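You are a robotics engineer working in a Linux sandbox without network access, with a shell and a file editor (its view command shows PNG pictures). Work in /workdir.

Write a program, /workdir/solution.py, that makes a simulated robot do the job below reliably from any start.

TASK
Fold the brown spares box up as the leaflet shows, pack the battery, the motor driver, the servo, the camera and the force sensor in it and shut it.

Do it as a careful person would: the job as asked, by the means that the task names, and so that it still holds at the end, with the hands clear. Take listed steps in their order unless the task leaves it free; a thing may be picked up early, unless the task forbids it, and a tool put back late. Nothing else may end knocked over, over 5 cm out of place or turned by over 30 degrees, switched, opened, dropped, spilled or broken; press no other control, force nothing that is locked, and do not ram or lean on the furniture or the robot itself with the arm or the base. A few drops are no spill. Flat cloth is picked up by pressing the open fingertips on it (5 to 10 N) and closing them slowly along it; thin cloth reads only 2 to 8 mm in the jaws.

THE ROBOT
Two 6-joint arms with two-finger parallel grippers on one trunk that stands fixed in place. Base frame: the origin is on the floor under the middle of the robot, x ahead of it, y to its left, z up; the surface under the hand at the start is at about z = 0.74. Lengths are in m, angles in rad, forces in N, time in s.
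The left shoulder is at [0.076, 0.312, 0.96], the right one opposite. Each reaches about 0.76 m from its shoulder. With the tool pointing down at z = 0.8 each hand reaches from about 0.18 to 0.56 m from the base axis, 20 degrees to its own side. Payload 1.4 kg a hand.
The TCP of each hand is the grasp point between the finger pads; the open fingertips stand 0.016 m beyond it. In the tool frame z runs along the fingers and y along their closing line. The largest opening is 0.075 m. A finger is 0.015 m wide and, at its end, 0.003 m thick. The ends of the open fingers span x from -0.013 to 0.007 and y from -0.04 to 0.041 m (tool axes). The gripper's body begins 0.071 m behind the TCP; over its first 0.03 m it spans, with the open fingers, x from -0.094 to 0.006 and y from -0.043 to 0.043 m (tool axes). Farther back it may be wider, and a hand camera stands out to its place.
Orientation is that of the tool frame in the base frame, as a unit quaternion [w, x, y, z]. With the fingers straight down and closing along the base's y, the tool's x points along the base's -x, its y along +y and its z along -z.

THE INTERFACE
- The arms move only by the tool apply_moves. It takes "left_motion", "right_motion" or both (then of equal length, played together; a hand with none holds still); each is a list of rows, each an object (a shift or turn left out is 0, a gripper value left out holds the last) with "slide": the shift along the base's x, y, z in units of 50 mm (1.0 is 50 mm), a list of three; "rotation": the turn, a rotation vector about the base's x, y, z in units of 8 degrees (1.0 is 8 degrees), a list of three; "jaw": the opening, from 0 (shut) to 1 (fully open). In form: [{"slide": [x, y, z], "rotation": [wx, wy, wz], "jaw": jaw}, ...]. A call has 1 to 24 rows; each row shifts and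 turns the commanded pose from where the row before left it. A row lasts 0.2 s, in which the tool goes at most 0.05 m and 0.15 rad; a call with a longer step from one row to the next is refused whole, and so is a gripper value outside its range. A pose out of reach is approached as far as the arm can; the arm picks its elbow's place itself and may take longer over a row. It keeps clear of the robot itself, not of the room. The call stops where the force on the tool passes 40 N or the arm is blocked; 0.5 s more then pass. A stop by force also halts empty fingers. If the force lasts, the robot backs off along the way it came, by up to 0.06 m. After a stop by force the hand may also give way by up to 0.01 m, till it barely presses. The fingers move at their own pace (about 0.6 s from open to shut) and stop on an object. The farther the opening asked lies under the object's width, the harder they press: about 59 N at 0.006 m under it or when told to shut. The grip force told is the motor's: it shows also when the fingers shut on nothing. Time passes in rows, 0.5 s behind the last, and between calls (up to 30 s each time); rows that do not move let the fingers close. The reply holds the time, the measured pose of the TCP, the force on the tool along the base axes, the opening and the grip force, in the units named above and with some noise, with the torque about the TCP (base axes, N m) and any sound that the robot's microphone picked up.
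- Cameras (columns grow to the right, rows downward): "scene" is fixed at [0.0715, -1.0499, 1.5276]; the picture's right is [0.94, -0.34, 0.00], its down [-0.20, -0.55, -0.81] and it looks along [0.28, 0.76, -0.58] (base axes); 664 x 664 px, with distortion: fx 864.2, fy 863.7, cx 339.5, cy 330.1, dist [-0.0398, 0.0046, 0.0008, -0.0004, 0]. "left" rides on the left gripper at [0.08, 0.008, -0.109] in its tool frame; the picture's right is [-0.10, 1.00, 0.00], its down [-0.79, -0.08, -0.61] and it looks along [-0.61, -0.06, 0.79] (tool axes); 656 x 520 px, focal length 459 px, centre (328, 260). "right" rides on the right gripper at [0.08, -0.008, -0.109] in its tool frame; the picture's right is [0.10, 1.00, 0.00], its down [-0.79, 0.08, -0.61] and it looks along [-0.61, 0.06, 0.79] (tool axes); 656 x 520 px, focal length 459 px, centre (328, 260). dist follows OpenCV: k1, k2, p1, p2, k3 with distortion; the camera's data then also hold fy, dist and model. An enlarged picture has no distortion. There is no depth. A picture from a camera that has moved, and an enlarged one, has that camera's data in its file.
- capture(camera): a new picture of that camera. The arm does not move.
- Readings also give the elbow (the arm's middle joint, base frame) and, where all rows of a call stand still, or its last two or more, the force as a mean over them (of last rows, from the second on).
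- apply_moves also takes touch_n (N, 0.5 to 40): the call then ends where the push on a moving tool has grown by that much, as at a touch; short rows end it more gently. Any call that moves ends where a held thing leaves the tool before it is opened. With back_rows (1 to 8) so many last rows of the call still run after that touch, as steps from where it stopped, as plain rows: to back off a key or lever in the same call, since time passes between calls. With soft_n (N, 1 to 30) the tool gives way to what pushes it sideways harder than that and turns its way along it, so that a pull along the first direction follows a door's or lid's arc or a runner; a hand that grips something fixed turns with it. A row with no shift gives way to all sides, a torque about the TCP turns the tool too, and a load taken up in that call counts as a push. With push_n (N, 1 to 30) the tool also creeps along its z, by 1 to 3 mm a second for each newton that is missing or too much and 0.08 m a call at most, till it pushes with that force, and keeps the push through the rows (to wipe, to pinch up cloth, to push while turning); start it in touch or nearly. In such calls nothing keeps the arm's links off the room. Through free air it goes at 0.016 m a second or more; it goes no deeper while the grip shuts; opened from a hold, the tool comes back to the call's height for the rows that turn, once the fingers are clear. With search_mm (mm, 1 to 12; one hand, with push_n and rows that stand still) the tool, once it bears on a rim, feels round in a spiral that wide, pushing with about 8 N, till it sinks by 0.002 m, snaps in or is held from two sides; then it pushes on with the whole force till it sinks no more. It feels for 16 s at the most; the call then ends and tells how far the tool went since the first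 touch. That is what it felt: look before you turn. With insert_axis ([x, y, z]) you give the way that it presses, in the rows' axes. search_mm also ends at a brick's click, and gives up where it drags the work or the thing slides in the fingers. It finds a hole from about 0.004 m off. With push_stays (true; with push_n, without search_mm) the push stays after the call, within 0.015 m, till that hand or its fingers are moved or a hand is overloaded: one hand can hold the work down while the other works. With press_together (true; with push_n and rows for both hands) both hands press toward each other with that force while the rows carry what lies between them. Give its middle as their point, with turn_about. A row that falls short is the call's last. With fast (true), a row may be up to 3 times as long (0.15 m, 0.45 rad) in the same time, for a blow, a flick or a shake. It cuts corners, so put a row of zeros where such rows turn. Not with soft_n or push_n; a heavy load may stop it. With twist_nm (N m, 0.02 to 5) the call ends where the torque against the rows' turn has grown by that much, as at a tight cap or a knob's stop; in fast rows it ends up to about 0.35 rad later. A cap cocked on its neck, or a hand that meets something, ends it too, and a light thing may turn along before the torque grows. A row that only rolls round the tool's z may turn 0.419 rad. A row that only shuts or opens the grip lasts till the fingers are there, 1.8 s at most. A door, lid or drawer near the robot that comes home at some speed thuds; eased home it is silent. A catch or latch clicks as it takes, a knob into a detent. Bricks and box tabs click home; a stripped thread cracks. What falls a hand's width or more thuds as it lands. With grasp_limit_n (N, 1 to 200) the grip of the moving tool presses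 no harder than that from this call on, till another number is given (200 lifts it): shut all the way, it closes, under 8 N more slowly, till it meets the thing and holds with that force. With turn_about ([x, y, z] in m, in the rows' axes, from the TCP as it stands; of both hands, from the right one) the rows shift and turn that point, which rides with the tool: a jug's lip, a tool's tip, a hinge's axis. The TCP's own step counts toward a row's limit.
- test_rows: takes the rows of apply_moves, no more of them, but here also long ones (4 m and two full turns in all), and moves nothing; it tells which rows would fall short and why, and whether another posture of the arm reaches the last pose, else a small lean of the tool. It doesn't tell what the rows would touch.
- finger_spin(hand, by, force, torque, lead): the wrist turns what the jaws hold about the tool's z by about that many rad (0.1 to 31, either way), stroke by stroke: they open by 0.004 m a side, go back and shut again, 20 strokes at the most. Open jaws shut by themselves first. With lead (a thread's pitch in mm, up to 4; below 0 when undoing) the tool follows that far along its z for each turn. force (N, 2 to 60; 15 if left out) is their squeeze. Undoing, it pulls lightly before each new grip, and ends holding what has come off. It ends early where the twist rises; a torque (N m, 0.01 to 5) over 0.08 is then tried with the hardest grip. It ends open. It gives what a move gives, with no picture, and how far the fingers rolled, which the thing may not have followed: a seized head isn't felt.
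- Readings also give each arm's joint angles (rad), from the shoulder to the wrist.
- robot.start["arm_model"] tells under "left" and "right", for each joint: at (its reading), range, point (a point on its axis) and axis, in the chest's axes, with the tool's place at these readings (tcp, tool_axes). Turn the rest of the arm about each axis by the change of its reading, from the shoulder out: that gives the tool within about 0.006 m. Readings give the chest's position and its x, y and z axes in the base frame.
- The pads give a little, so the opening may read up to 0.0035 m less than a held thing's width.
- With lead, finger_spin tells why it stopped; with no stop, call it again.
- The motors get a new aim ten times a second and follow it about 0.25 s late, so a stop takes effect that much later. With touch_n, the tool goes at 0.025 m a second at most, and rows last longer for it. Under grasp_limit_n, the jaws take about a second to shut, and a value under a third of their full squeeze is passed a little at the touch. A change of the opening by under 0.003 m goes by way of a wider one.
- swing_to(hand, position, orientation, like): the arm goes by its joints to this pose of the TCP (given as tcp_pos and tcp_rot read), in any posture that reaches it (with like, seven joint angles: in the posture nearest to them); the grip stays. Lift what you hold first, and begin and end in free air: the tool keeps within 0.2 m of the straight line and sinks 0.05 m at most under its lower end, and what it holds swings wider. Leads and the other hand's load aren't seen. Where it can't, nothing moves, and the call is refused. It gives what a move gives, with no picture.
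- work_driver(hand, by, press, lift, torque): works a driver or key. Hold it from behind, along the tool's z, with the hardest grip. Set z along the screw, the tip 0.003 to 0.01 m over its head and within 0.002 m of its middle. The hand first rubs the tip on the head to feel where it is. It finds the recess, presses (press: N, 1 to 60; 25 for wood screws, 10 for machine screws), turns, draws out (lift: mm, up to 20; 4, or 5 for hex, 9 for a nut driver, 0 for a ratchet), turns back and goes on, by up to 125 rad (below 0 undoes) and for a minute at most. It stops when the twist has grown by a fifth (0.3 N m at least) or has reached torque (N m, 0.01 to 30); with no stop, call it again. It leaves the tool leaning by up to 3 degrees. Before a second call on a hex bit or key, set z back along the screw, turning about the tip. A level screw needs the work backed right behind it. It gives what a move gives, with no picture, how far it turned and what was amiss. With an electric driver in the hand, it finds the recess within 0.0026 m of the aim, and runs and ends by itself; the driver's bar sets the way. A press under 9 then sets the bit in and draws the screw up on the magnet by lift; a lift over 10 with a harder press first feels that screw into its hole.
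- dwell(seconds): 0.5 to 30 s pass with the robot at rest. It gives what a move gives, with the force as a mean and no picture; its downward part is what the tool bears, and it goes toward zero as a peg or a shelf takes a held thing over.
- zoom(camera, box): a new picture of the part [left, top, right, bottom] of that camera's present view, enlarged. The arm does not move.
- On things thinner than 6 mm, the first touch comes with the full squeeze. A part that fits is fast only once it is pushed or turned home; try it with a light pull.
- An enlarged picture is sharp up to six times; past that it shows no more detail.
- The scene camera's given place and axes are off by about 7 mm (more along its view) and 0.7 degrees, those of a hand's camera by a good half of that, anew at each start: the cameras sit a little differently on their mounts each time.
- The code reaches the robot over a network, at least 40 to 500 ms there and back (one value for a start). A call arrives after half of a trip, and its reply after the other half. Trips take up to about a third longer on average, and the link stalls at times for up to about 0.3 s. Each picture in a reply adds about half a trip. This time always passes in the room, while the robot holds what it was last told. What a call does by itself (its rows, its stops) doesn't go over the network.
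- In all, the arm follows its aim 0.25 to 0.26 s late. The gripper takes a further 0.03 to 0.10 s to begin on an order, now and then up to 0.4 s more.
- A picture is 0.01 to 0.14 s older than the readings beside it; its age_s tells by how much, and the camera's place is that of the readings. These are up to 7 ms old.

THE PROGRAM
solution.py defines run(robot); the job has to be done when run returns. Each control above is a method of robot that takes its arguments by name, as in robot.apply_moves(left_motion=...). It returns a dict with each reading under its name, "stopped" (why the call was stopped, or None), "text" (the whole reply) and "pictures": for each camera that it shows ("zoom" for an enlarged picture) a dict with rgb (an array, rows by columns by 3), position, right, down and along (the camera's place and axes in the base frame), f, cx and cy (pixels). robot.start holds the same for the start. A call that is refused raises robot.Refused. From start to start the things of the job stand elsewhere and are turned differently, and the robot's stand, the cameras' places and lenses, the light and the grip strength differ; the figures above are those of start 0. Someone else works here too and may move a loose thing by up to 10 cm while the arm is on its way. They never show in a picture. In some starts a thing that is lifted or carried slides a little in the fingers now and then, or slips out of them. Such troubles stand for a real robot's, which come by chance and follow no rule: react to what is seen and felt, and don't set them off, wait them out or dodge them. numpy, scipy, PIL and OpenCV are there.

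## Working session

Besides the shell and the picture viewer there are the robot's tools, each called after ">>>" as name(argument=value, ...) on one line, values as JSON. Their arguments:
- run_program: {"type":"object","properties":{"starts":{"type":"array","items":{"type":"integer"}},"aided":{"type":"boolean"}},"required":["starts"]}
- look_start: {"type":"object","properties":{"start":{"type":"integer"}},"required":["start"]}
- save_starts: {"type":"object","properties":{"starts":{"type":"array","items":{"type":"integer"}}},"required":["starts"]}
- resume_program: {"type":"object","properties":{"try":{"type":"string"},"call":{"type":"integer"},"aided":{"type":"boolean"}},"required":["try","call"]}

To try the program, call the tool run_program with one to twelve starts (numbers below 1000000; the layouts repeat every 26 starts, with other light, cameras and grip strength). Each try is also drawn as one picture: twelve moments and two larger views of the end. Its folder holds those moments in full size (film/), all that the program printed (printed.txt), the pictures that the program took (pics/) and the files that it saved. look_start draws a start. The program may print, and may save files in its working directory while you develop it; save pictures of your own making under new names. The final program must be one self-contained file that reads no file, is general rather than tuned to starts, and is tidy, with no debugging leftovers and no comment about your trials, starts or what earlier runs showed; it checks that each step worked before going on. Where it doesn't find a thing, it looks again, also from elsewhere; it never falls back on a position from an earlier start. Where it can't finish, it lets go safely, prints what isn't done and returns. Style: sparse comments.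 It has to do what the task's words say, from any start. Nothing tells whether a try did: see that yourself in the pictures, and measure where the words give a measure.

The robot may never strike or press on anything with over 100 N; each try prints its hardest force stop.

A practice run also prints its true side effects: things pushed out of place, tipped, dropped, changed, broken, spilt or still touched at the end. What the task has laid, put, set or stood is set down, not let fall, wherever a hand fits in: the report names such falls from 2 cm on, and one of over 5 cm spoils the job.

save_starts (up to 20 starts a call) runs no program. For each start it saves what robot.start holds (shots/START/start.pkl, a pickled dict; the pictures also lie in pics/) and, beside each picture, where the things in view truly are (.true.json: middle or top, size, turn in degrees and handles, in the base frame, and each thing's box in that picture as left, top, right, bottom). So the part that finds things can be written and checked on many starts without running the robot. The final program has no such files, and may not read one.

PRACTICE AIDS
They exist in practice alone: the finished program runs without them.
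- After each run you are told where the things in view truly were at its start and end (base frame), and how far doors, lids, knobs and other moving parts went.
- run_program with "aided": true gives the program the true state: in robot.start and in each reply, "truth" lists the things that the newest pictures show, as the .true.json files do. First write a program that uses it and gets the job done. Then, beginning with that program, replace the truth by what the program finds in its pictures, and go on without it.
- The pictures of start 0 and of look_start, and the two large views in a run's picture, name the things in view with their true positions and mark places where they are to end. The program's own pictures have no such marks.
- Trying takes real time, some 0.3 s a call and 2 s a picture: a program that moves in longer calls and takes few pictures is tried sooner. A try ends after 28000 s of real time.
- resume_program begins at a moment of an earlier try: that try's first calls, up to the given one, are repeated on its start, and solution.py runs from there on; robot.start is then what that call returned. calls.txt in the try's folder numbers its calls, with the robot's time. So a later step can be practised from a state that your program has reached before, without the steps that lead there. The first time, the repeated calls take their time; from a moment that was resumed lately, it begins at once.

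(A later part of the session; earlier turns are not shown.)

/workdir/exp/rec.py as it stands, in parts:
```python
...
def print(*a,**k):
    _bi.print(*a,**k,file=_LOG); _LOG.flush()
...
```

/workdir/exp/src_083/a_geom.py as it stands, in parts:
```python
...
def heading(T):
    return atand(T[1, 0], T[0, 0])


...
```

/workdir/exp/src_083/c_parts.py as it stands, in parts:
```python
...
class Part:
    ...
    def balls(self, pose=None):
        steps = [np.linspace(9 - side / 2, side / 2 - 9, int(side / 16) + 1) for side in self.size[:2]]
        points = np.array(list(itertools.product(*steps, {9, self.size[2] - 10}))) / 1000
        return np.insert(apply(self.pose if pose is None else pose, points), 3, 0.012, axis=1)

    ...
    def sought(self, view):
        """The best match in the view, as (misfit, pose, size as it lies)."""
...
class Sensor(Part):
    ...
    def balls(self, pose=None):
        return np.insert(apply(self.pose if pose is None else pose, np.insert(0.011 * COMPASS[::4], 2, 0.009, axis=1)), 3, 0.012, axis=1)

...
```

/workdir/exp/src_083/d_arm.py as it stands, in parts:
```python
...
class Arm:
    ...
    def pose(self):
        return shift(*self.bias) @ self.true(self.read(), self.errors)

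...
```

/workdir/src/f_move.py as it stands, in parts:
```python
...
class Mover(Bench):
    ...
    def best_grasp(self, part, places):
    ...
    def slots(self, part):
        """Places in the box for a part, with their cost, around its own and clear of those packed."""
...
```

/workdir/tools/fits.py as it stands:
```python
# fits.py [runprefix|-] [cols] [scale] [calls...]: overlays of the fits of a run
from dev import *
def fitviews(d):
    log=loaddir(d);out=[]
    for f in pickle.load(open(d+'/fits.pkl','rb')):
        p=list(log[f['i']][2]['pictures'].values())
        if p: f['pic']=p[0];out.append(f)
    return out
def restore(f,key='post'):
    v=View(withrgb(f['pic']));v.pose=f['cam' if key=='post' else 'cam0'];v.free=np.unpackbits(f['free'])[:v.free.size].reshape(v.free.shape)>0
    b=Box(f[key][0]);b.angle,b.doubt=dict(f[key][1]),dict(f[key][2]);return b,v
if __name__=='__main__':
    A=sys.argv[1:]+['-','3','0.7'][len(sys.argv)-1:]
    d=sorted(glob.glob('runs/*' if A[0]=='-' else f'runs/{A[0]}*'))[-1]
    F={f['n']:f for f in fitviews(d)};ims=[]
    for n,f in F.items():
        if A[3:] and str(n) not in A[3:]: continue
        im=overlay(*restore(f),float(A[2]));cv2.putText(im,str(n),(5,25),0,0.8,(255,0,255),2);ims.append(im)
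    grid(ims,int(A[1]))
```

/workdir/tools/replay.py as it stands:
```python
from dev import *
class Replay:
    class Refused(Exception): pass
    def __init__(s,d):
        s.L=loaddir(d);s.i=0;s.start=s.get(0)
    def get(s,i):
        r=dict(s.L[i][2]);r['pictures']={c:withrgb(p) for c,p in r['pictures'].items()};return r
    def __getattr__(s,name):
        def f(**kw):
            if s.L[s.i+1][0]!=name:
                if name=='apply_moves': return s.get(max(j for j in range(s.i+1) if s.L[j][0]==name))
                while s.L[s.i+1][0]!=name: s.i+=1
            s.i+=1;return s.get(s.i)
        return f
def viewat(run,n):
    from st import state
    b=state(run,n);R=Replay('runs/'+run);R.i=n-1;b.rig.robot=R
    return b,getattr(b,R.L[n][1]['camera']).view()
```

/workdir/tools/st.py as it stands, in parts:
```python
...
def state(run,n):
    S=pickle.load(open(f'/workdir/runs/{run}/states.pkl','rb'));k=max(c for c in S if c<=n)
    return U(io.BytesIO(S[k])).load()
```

View /workdir/runs/084_start72/film.png

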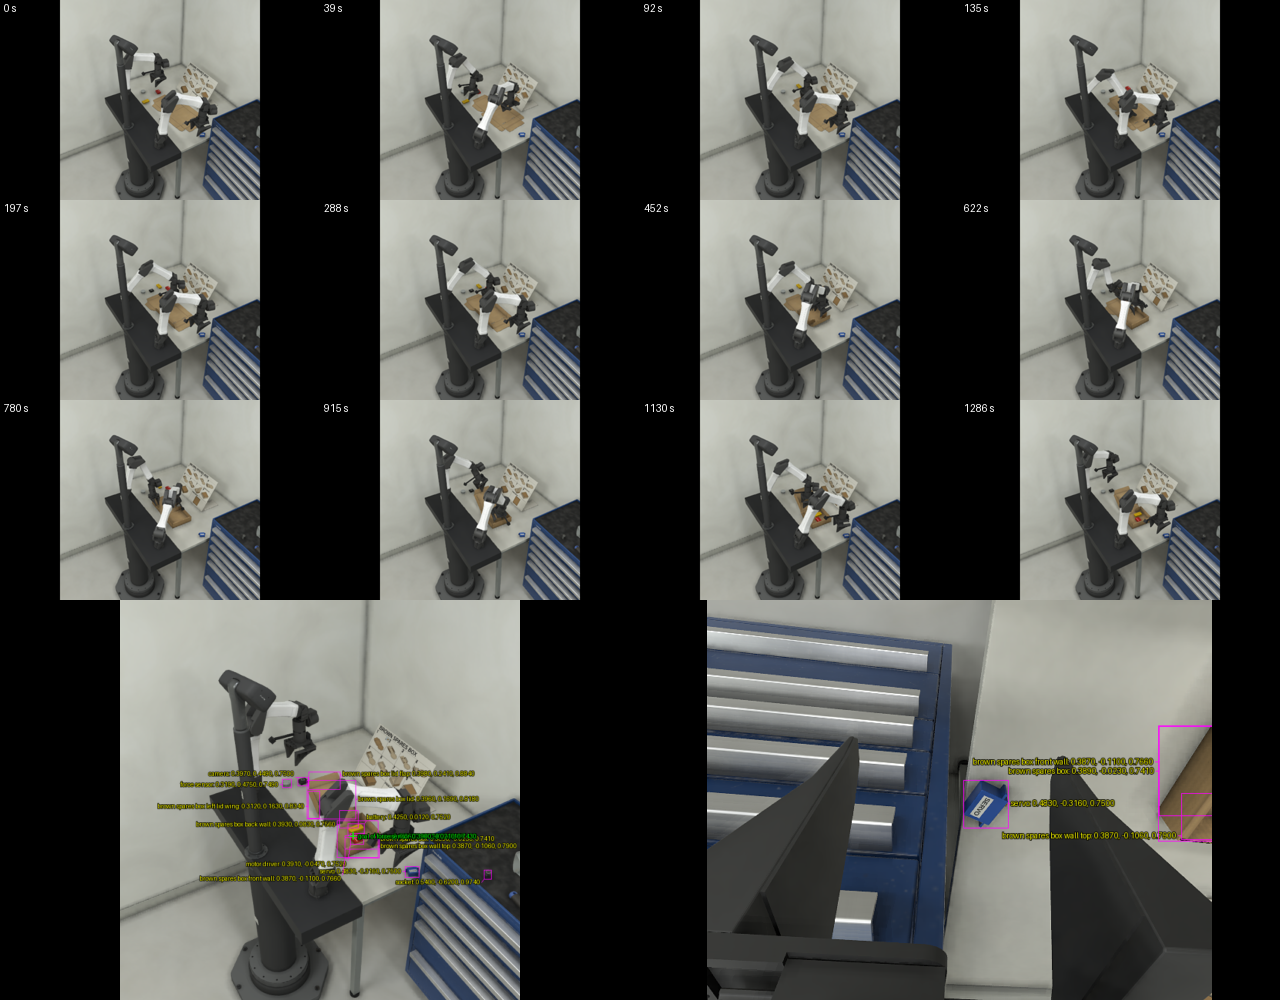

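```bash
cd /workdir && for p in 49:519 50:547 50:615 56:425 64:512 72:559 65:39; do s=${p%:*}; l=${p#*:}; echo "-- $p"; W=150 ./sl 084_start$s $((l-2)) $((l-1)); head -$l runs/084_start$s/log.txt | grep -a -o "| box [-0-9,]*" | tail -4 | tr '\n' ' '; echo; done; echo; W=170 ./sl 084_start41 580 590;echo; W=170 ./sl 084_start64 552 562; grep -a "^site" runs/084_start72/log.txt
```

```text
-- 49:519
  #370 fit 53/130 box 385,-28,2.1
| box 386,-20,3 | box 386,-20,3 | box 386,-20,3 | box 386,-20,3 
-- 50:547
  #410 fit 33/106 box 381,-35,-3.9
| box 402,-18,-3 | box 402,-18,-3 | box 402,-18,-3 | box 402,-18,-3 
-- 50:615
  #462 fit 84/175 box 394,-25,-2.4
| box 402,-18,-3 | box 402,-18,-3 | box 402,-18,-3 | box 402,-18,-3 
-- 56:425
  #304 fit 65/127 box 386,-27,0.3
| box 385,-14,1 | box 385,-14,1 | box 385,-14,1 | box 385,-14,1 
-- 64:512
  #377 fit 67/138 box 387,-18,2.6
| box 390,-13,2 | box 390,-13,2 | box 390,-13,2 | box 390,-13,2 
-- 72:559
  #404 fit 67/126 box 380,-25,-2.3
| box 389,-23,-2 | box 389,-23,-2 | box 389,-23,-2 | box 389,-23,-2 
-- 65:39
  #43 fit 165/171 box 393,-123,14.3
| box 389,-115,15 | box 389,-115,15 | box 389,-115,15 | box 389,-115,15 

  #408 fit 98/136 box 409,-7,2.7
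packed [('battery', array([34.23, 35.54])), ('camera', array([ 57.39, -25.75]))]
#409 t1062 l 251,247,43 d 1,1,1 F -3,1,1 w75.1 | box 416,-14,2
pick force sensor left [660.92 243.54] 0.0 {'turned': 330, 'span': 44, 'pitch': -30, 'sway': 0, 'opening': 68}
#411 t1066 l 266,237,4 d -5,2,-5 F -9,1,4 w67.8 |
   !! 412 ['row 1 (left hand): the held thing left the tool
#412 t1069 l 266,237,4 d -2,4,-3 F 6,-1,0 w13.8 |
STOPPED the jaws missed the force sensor
#413 t1073 l 266,237,120 d -2,-1,-5 F 5,-1,-0 w74.9 r 54,-28,120 d 0,1,-2 F -0,-0,-1 w75.4 |

  #406 fit 113/139 box 386,-10,2.6
packed [('battery', array([34.36, 37.51])), ('motor driver', array([  3.9 , -28.62])), ('servo', array([-40.88,  37.96]))]
#407 t999 r -81,-229,48 d -1,1,-0 F 3,0,-2 w74.9 | box 390,-13,2
pick camera right [ 324.41 -251.73] 148.0 {'turned': 180, 'span': np.float64(36.0), 'pitch': -12, 'sway': 0, 'opening': np.float64(60.0)}
#409 t1002 r -72,-239,2 d -3,-0,2 F 1,3,20 w59.9 |
   !! 410 ['row 1 (right hand):  passed its limit at 40 N
#410 t1004 r -75,-240,4 d 0,0,0 F 1,1,2 w37.9 |
STOPPED row 1 (right hand):  passed its limit at 40 N
#411 t1009 l -70,384,199 d 0,0,0 F -1,-0,1 w75.0 r -75,-240,120 d -1,0,-2 F 0,0,-4 w75.0 |
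#412 t1010 l -70,384,199 d 0,0,0 F -1,-0,-0 w75.0 |
site 0.22182201864860954 [380.  30.] [-54.73 -41.38  48.59 -52.83  36.9 ] [ 261.82  323.81  436.31  396.06  450.45 -292.32  271.37   34.03  311.71  474.4 ]
```

```bash
cd /workdir && cat > /tmp/a.py <<'E'
import sys;sys.path.insert(0,'tools')
from replay import *
np.set_printoptions(precision=3,suppress=True,linewidth=200)
for n in (420,429,431,432,435,443,457):
    b=state('084_start72',n);a=b.right;B=a.balls(a.pose);B=B[B[:,2]-B[:,3]<0.985]
    i=np.argmin(B[:,1]-B[:,3]);print(n,a.pose[:3,3],B[i],a.force)
print(b.blocks)
for n in (357,360,363):
    b,v=viewat('084_start61',n);p=b.parts[3];m,pose,size=p.sought(v);print(n,m,pose[:3,3],heading(pose),size)
    p.pose=pose;arm,h=b.best_grasp(p,b.slots(p));print(arm.name,vars(h))
E
./py /tmp/a.py; grep -n "def near_edge" -A32 src/*.py | cut -d- -f3-; ./py tools/fits.py 084_start50 3 0.6 410 462 414; cp v/a.png v/b.png
```

```text
src/b_view.py:93:def near_edge(views, farthest):
    """The x at which the bench begins: the line along which the pictures turn from dark to light, if there is one."""
    xs, scores = np.arange(0.16, farthest, 0.002), []
    for skew in (-0.04, -0.02, 0, 0.02, 0.04):
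        grid = np.array([[(x + skew * y, y, TABLE) for y in np.arange(-0.3, 0.45, 0.01)] for x in xs])
        votes, seen = 0, 30
        for view in views:
            near, far = (view.project(grid + (side, 0, 0)) for side in (-0.005, 0.005))
            plain = view.shows(near) & view.shows(far) & (np.abs([sample(view.tint, uv) for uv in (near, far)]).max(0) < 0.2)
            votes += (plain & (sample(view.level, far) > 1.1 * sample(view.level, near))).sum(1)
            seen += plain.sum(1)
        scores.append(np.convolve(votes / seen, np.ones(3) / 3, "same"))
    return xs[np.argmax(np.max(scores, axis=0))] if np.max(scores) > 0.35 else None

Traceback (most recent call last):
  File "/tmp/a.py", line 5, in <module>
    b=state('084_start72',n);a=b.right;B=a.balls(a.pose);B=B[B[:,2]-B[:,3]<0.985]
      ^^^^^
NameError: name 'state' is not defined
```

```bash
cd /workdir && sed -i 's/^from replay import \*/from replay import *\nfrom st import state/' /tmp/a.py && ./py /tmp/a.py
```

```text
420 [ 0.44  -0.294  0.891] [ 0.46  -0.351  0.971  0.012] [-4.   0.5  0. ]
429 [ 0.433 -0.285  0.786] [ 0.456 -0.34   0.906  0.011] [ 3.6  0.4 -0.8]
431 [ 0.415 -0.285  0.743] [ 0.466 -0.354  0.845  0.011] [-13.    8.    6.3]
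432 [ 0.443 -0.293  0.742] [ 0.485 -0.358  0.85   0.011] [-2.5 -0.2  1.8]
435 [ 0.441 -0.268  0.855] [ 0.487 -0.343  0.954  0.011] [ 0.1 10.1 -8.4]
443 [ 0.42  -0.303  0.793] [ 0.445 -0.345  0.881  0.012] [-16.7  11.4  12.4]
457 [ 0.414 -0.308  0.78 ] [ 0.462 -0.349  0.897  0.011] [ 1.9  0.7 -0.6]
[array([[ 0.382, -2.   ,  0.   ],
       [ 2.   , -0.372,  0.98 ]]), array([[-1.   ,  0.604,  0.   ],
       [ 2.   ,  2.   ,  2.   ]])]
357 0.15352878285649976 [ 0.242 -0.222  0.74 ] 0.0 (42, 36, 13.5)
left {'turned': 270, 'span': np.float64(42.0), 'pitch': -22, 'sway': 0, 'opening': np.float64(66.0)}
360 1.0765410729146676 [ 0.238 -0.222  0.745] 180.0 (42, 36, 13.5)
right {'turned': 270, 'span': np.float64(42.0), 'pitch': -12, 'sway': 8, 'opening': np.float64(66.0)}
363 0.16336403645053194 [ 0.241 -0.223  0.74 ] 0.0 (42, 36, 13.5)
left {'turned': 270, 'span': np.float64(42.0), 'pitch': -22, 'sway': 0, 'opening': np.float64(66.0)}
```

View /workdir/v/b.png

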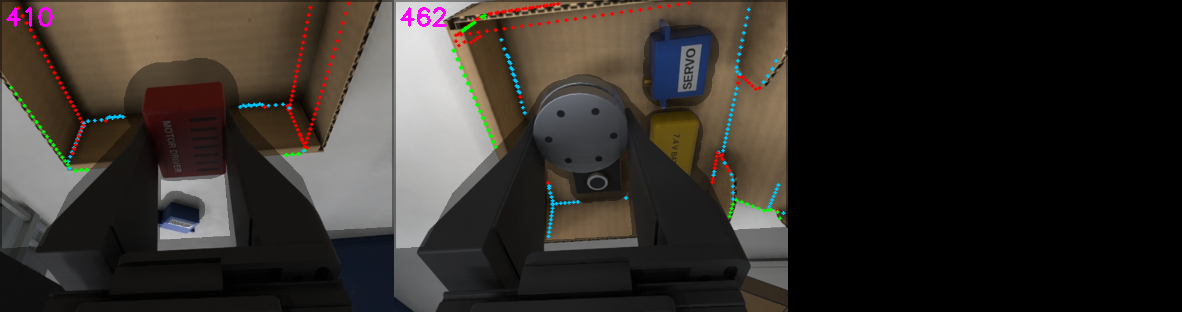

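```bash
cd /workdir; wc -l src/*.py; cat src/f_move.py
```

```text
   121 src/a_geom.py
   107 src/b_view.py
   366 src/c_box.py
   159 src/c_parts.py
   276 src/d_arm.py
   294 src/e_bench.py
   175 src/f_move.py
   539 src/g_fold.py
   216 src/h_job.py
  2253 total
# Moving parts.

class Hold:
    """How the jaws sit on a part: their turn against it, the width between them and the hand's lean."""

    def __init__(self, turned, span, pitch, sway):
        self.turned, self.span, self.pitch, self.sway = turned, span, pitch, sway
        self.opening = min(75, span + 24)

    def frame(self, shut=True, righted=0.0):
        """The hand in the part's frame. Shutting squares the part in the jaws; righting the hand tilts the part."""
        low = 1 + 6 * sind(abs(self.pitch)) + self.opening / 2 * sind(abs(self.sway))
        turned, sway = (90 * round(self.turned / 90), 0) if shut else (self.turned, self.sway)
        centre = mm(z=8 + 24 * sind(abs(self.pitch) * righted))
        return centre @ rz(turned) @ ry(self.pitch * (1 - righted)) @ rx(sway) @ DOWN @ mm(z=(8 - low) / cosd(self.pitch))


class Mover(Bench):
    def awkwardness(self, arm, pose, above, opening, cloud):
        slack = min(arm.slack(pose), arm.slack(above))
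        if slack < 2 or off_block(arm.balls(arm.believed(above), 75), BODY) < 0:
            return np.inf
        room = min(apart(arm.balls(blend(pose, above, share))[-16:], as_balls(cloud, 0.003)) for share in (0, 0.5, 1))
        cost = max(0, 8 - slack) + 3000 * max(0, 0.005 - self.clearance(arm, pose, opening, cloud, False))
        return cost + 2000 * max(0, 0.018 - room) if room > 0.003 else np.inf

    def best_release(self, arm, hold, places, cloud):
        best = (np.inf, None, None)
        for (cost, place), righted in itertools.product(places, (0, 0.5, 1) if hold.pitch else (0,)):
            cost, pose = cost + abs(hold.pitch) * righted, place @ hold.frame(righted=righted)
            if cost < best[0]:
                cost += self.awkwardness(arm, pose, mm(z=72) @ pose, hold.span + 6, cloud)
                best = min(best, (cost, pose, place), key=lambda entry: entry[0])
        return best

    def best_grasp(self, part, places):
        cloud, best, releases, part.lying = self.standing(), (np.inf, None, None), {}, False
        holds = sorted((cost + 0.6 * abs(pitch) + 2 * abs(sway), turned, span, pitch, sway) for (cost, turned, span), pitch, sway
                       in itertools.product(part.grips(), (0, -12, 12, -22, 22, -30, 30, -37, 37, -44, 44), (0, -8, 8, -14, 14)))
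        for (cost, *style), arm in itertools.product(holds, self.arms):
            if cost > best[0] - 20:
                break
            hold = Hold(*style)
            pose = part.pose @ hold.frame(shut=False)
            cost += self.awkwardness(arm, pose, pose @ mm(z=-48), hold.opening, cloud)
            cost += min(np.abs(arm.posture(pose @ mm(z=-48)) - arm.posture(arm.goal)).max() / 4, 20)
            if cost < best[0]:
                key = arm, round(hold.turned / 90) % 4, hold.pitch
                if key not in releases:
                    releases[key] = self.best_release(arm, hold, places, cloud)[0]
                best = min(best, (cost + releases[key], arm, hold), key=lambda entry: entry[0])
        part.lying = True
        return best[1:]

    def draw_in(self, part):
        """Slides a part that cannot be gripped where it lies to a handier place, under the shut fingertips."""
        x, y, _ = part.pose[:3, 3]
        arm, part.lying = self.left if y > 0 else self.right, False
        out = (x - 0.06, y - 0.3 * arm.side)
        top = on_table(x, y, atand(*out[::-1])) @ mm(-4, 0, part.size[2])
        end = top @ shift(np.clip(0.42 - np.hypot(*out), -0.06, 0.1))
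        grips = [ry(-lean) @ rz(turned) @ DOWN for lean in (0, -25, 30, 44, 50, 56, 60) for turned in (90, -90)]
        cloud = self.standing()
        grips = [grip for grip in grips if all(self.possible(arm, place @ grip, 0, cloud=cloud) for place in (top, mm(z=20) @ top, end))]
        if not grips:
            raise Failed(f"the {part.name} is out of reach")
        self.travel(arm.jaw(0), mm(z=20) @ top @ grips[0]).land(top @ grips[0]).press(6).go()
        part.pose = end @ inv(top) @ part.pose
        arm.to(end @ grips[0], speed=0.05, push=arm.push).to(mm(z=60) @ arm.goal).go()

    def locate(self, part):
        part.lying, tried = False, []
        for above in (110, 150, 150):
            if not part.lying:
                self.glance(self.face(part.pose[:3, 3], above, tried))
        self.search([part])

    def pick(self, part, places):
        """Looks from just over the part until it lies as planned, and takes it up."""
        seen = False
        for attempt in range(7):
            if not part.lying:
                self.locate(part)
            arm, hold = self.best_grasp(part, places)
            if arm is None:
                self.draw_in(part)
                continue
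            grasp = part.pose @ hold.frame(shut=False)
            if seen and np.linalg.norm(gap(arm.goal, grasp @ mm(z=-48)) * (1, 1, 1, 0.06, 0.06, 0.06)) < 0.022:
                break
            view = self.glance(self.travel(arm.jaw(75), grasp @ mm(z=-48), grasp))
            arm.trust(view)
            # The hand's shadow can spoil the close view of a part that has just been seen from farther off.
            seen = part.lying = part in view.parts or attempt > 2
        else:
            raise Stopped(f"the {part.name} does not lie still")
        print('pick', part.name, arm.name, part.pose[:2, 3] * 1000, heading(part.pose), vars(hold))
        part.lying = False
        arm.jaw(hold.opening).to(grasp @ mm(z=-30), grasp @ mm(z=-7), speed=0.1).to(grasp, speed=0.03, push=(0, 0, -3)).go()
        arm.jaw(0, 1).go(grasp_limit_n=PART_GRIP)
        if arm.width < 14:
            raise Stopped(f"the jaws missed the {part.name}")
        arm.load, arm.hold, hold.span = part, hold, arm.width + 2
        return arm.to(grasp @ mm(z=-36), speed=0.1).go()

    def passing(self, arm, corner, goal):
        """A free pose at or over a corner of the way, given in the box's frame, turned toward the goal if there is room."""
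        cloud, poses = self.box.cloud(), []
        for (wider, higher), model in itertools.product(((1, 0), (1.08, 0), (1.08, 25), (1.08, 60), (1, 100), (1, 150)), (goal, arm.goal)):
            point = apply(self.box.pose, (np.multiply(corner, (wider, wider, 1)) + (0, 0, higher)) / 1000)
            there, then = (atand(y - 0.3 * arm.side, x - 0.06) for x, y, _ in (point, model[:3, 3]))
            poses.append(self.within_reach(arm, frame((rz(there - then) @ model)[:3, :3], point)))
        return max(poses, key=lambda pose: min(0.016, self.clearance(arm, pose, cloud=cloud, other=False), arm.slack(pose) / 100))

    def carry(self, arm, goal):
        """Goes round the far side of the lid, so that the part stays over the bench."""
        to_box, far = inv(self.box.pose), np.sign(self.box.pose[0, 0])
        (x, y, _), (_, goal_y, _) = 1000 * apply(to_box, [arm.goal[:3, 3], goal[:3, 3]])
        if self.box.locked and y > 110 > goal_y:
            corners = [(x, max(y, 335), 40), (150 * far, 335, 40)] if x * far < 120 else []
            for corner in [*corners, (150 * far, 70, 72)]:
                self.travel(arm, self.passing(arm, corner, goal))
        return self.travel(arm, goal).go()

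    def put(self, arm, places, in_box):
        part, before = arm.load, self.box.pose
        arm.load = None
        _, pose, place = self.best_release(arm, arm.hold, places, self.standing())
        arm.load = part
        if pose is None:
            raise Failed(f"there is no place for the {part.name} within reach")
        self.carry(arm, mm(z=72 if in_box else 36) @ pose)
        if in_box:
            self.confirm(arm)
            pose, place = (self.box.pose @ inv(before) @ T for T in (pose, place))
        if arm.width < 12:
            raise Stopped(f"the {part.name} has slipped")
        arm.to(mm(z=55 if in_box else 30) @ pose).to(mm(z=14) @ pose, speed=0.09).to(pose, speed=0.03).go()
        arm.load, part.pose, part.lying = None, place, True
        arm.jaw(arm.width + 10, 1).wait(1).to(pose @ mm(z=-26), mm(z=72) @ pose, speed=0.1).go(grasp_limit_n=200)

    def move(self, part, places, in_box=False):
        arm = next((arm for arm in self.arms if arm.load is part), None) or self.pick(part, places)
        self.put(arm, places, in_box)
        return arm

    def slots(self, part):
        """Places in the box for a part, with their cost, around its own and clear of those packed."""
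        x, y, yaw = part.slot
        places = []
        for turned in (0, 180, 90, 270):
            offers = []
            for right, back in itertools.product(range(-12, 13, 4), repeat=2):
                place = mm(x + right, y + back, 4) @ rz(yaw + turned)
                over = np.abs(1000 * apply(place, part.shape(part.size))[:, :2] - (0, 2)) - (72, 62)
                gaps = [apart(part.balls(self.box.pose @ place), other.balls()) for other in self.parts if other.packed and other is not part]
                cost = 0.6 * np.hypot(right, back) + 4 * max(0, over.max()) + 3000 * max(0, 0.002 - min(gaps, default=1))
                offers.append((cost + abs(sind(turned)) * (part.size[0] - part.size[1]), self.box.pose @ place))
            places += sorted(offers, key=lambda offer: offer[0])[:5]
        return sorted(places, key=lambda offer: offer[0])

    def inside(self, part):
        return part.lying and np.all(np.abs((inv(self.box.pose) @ part.pose)[:2, 3]) < (0.064, 0.054))

    def pack(self, part):
        self.measured()
        if not part.lying and part not in (self.left.load, self.right.load):
            self.locate(part)
        if not self.inside(part):
            arm = self.move(part, self.slots(part), in_box=True)
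            view = self.look(arm.jaw(75, 1))
            print('packed', [(p.name, (inv(self.box.pose) @ p.pose)[:2, 3] * 1000) for p in view.parts])
        part.packed = self.inside(part)
```

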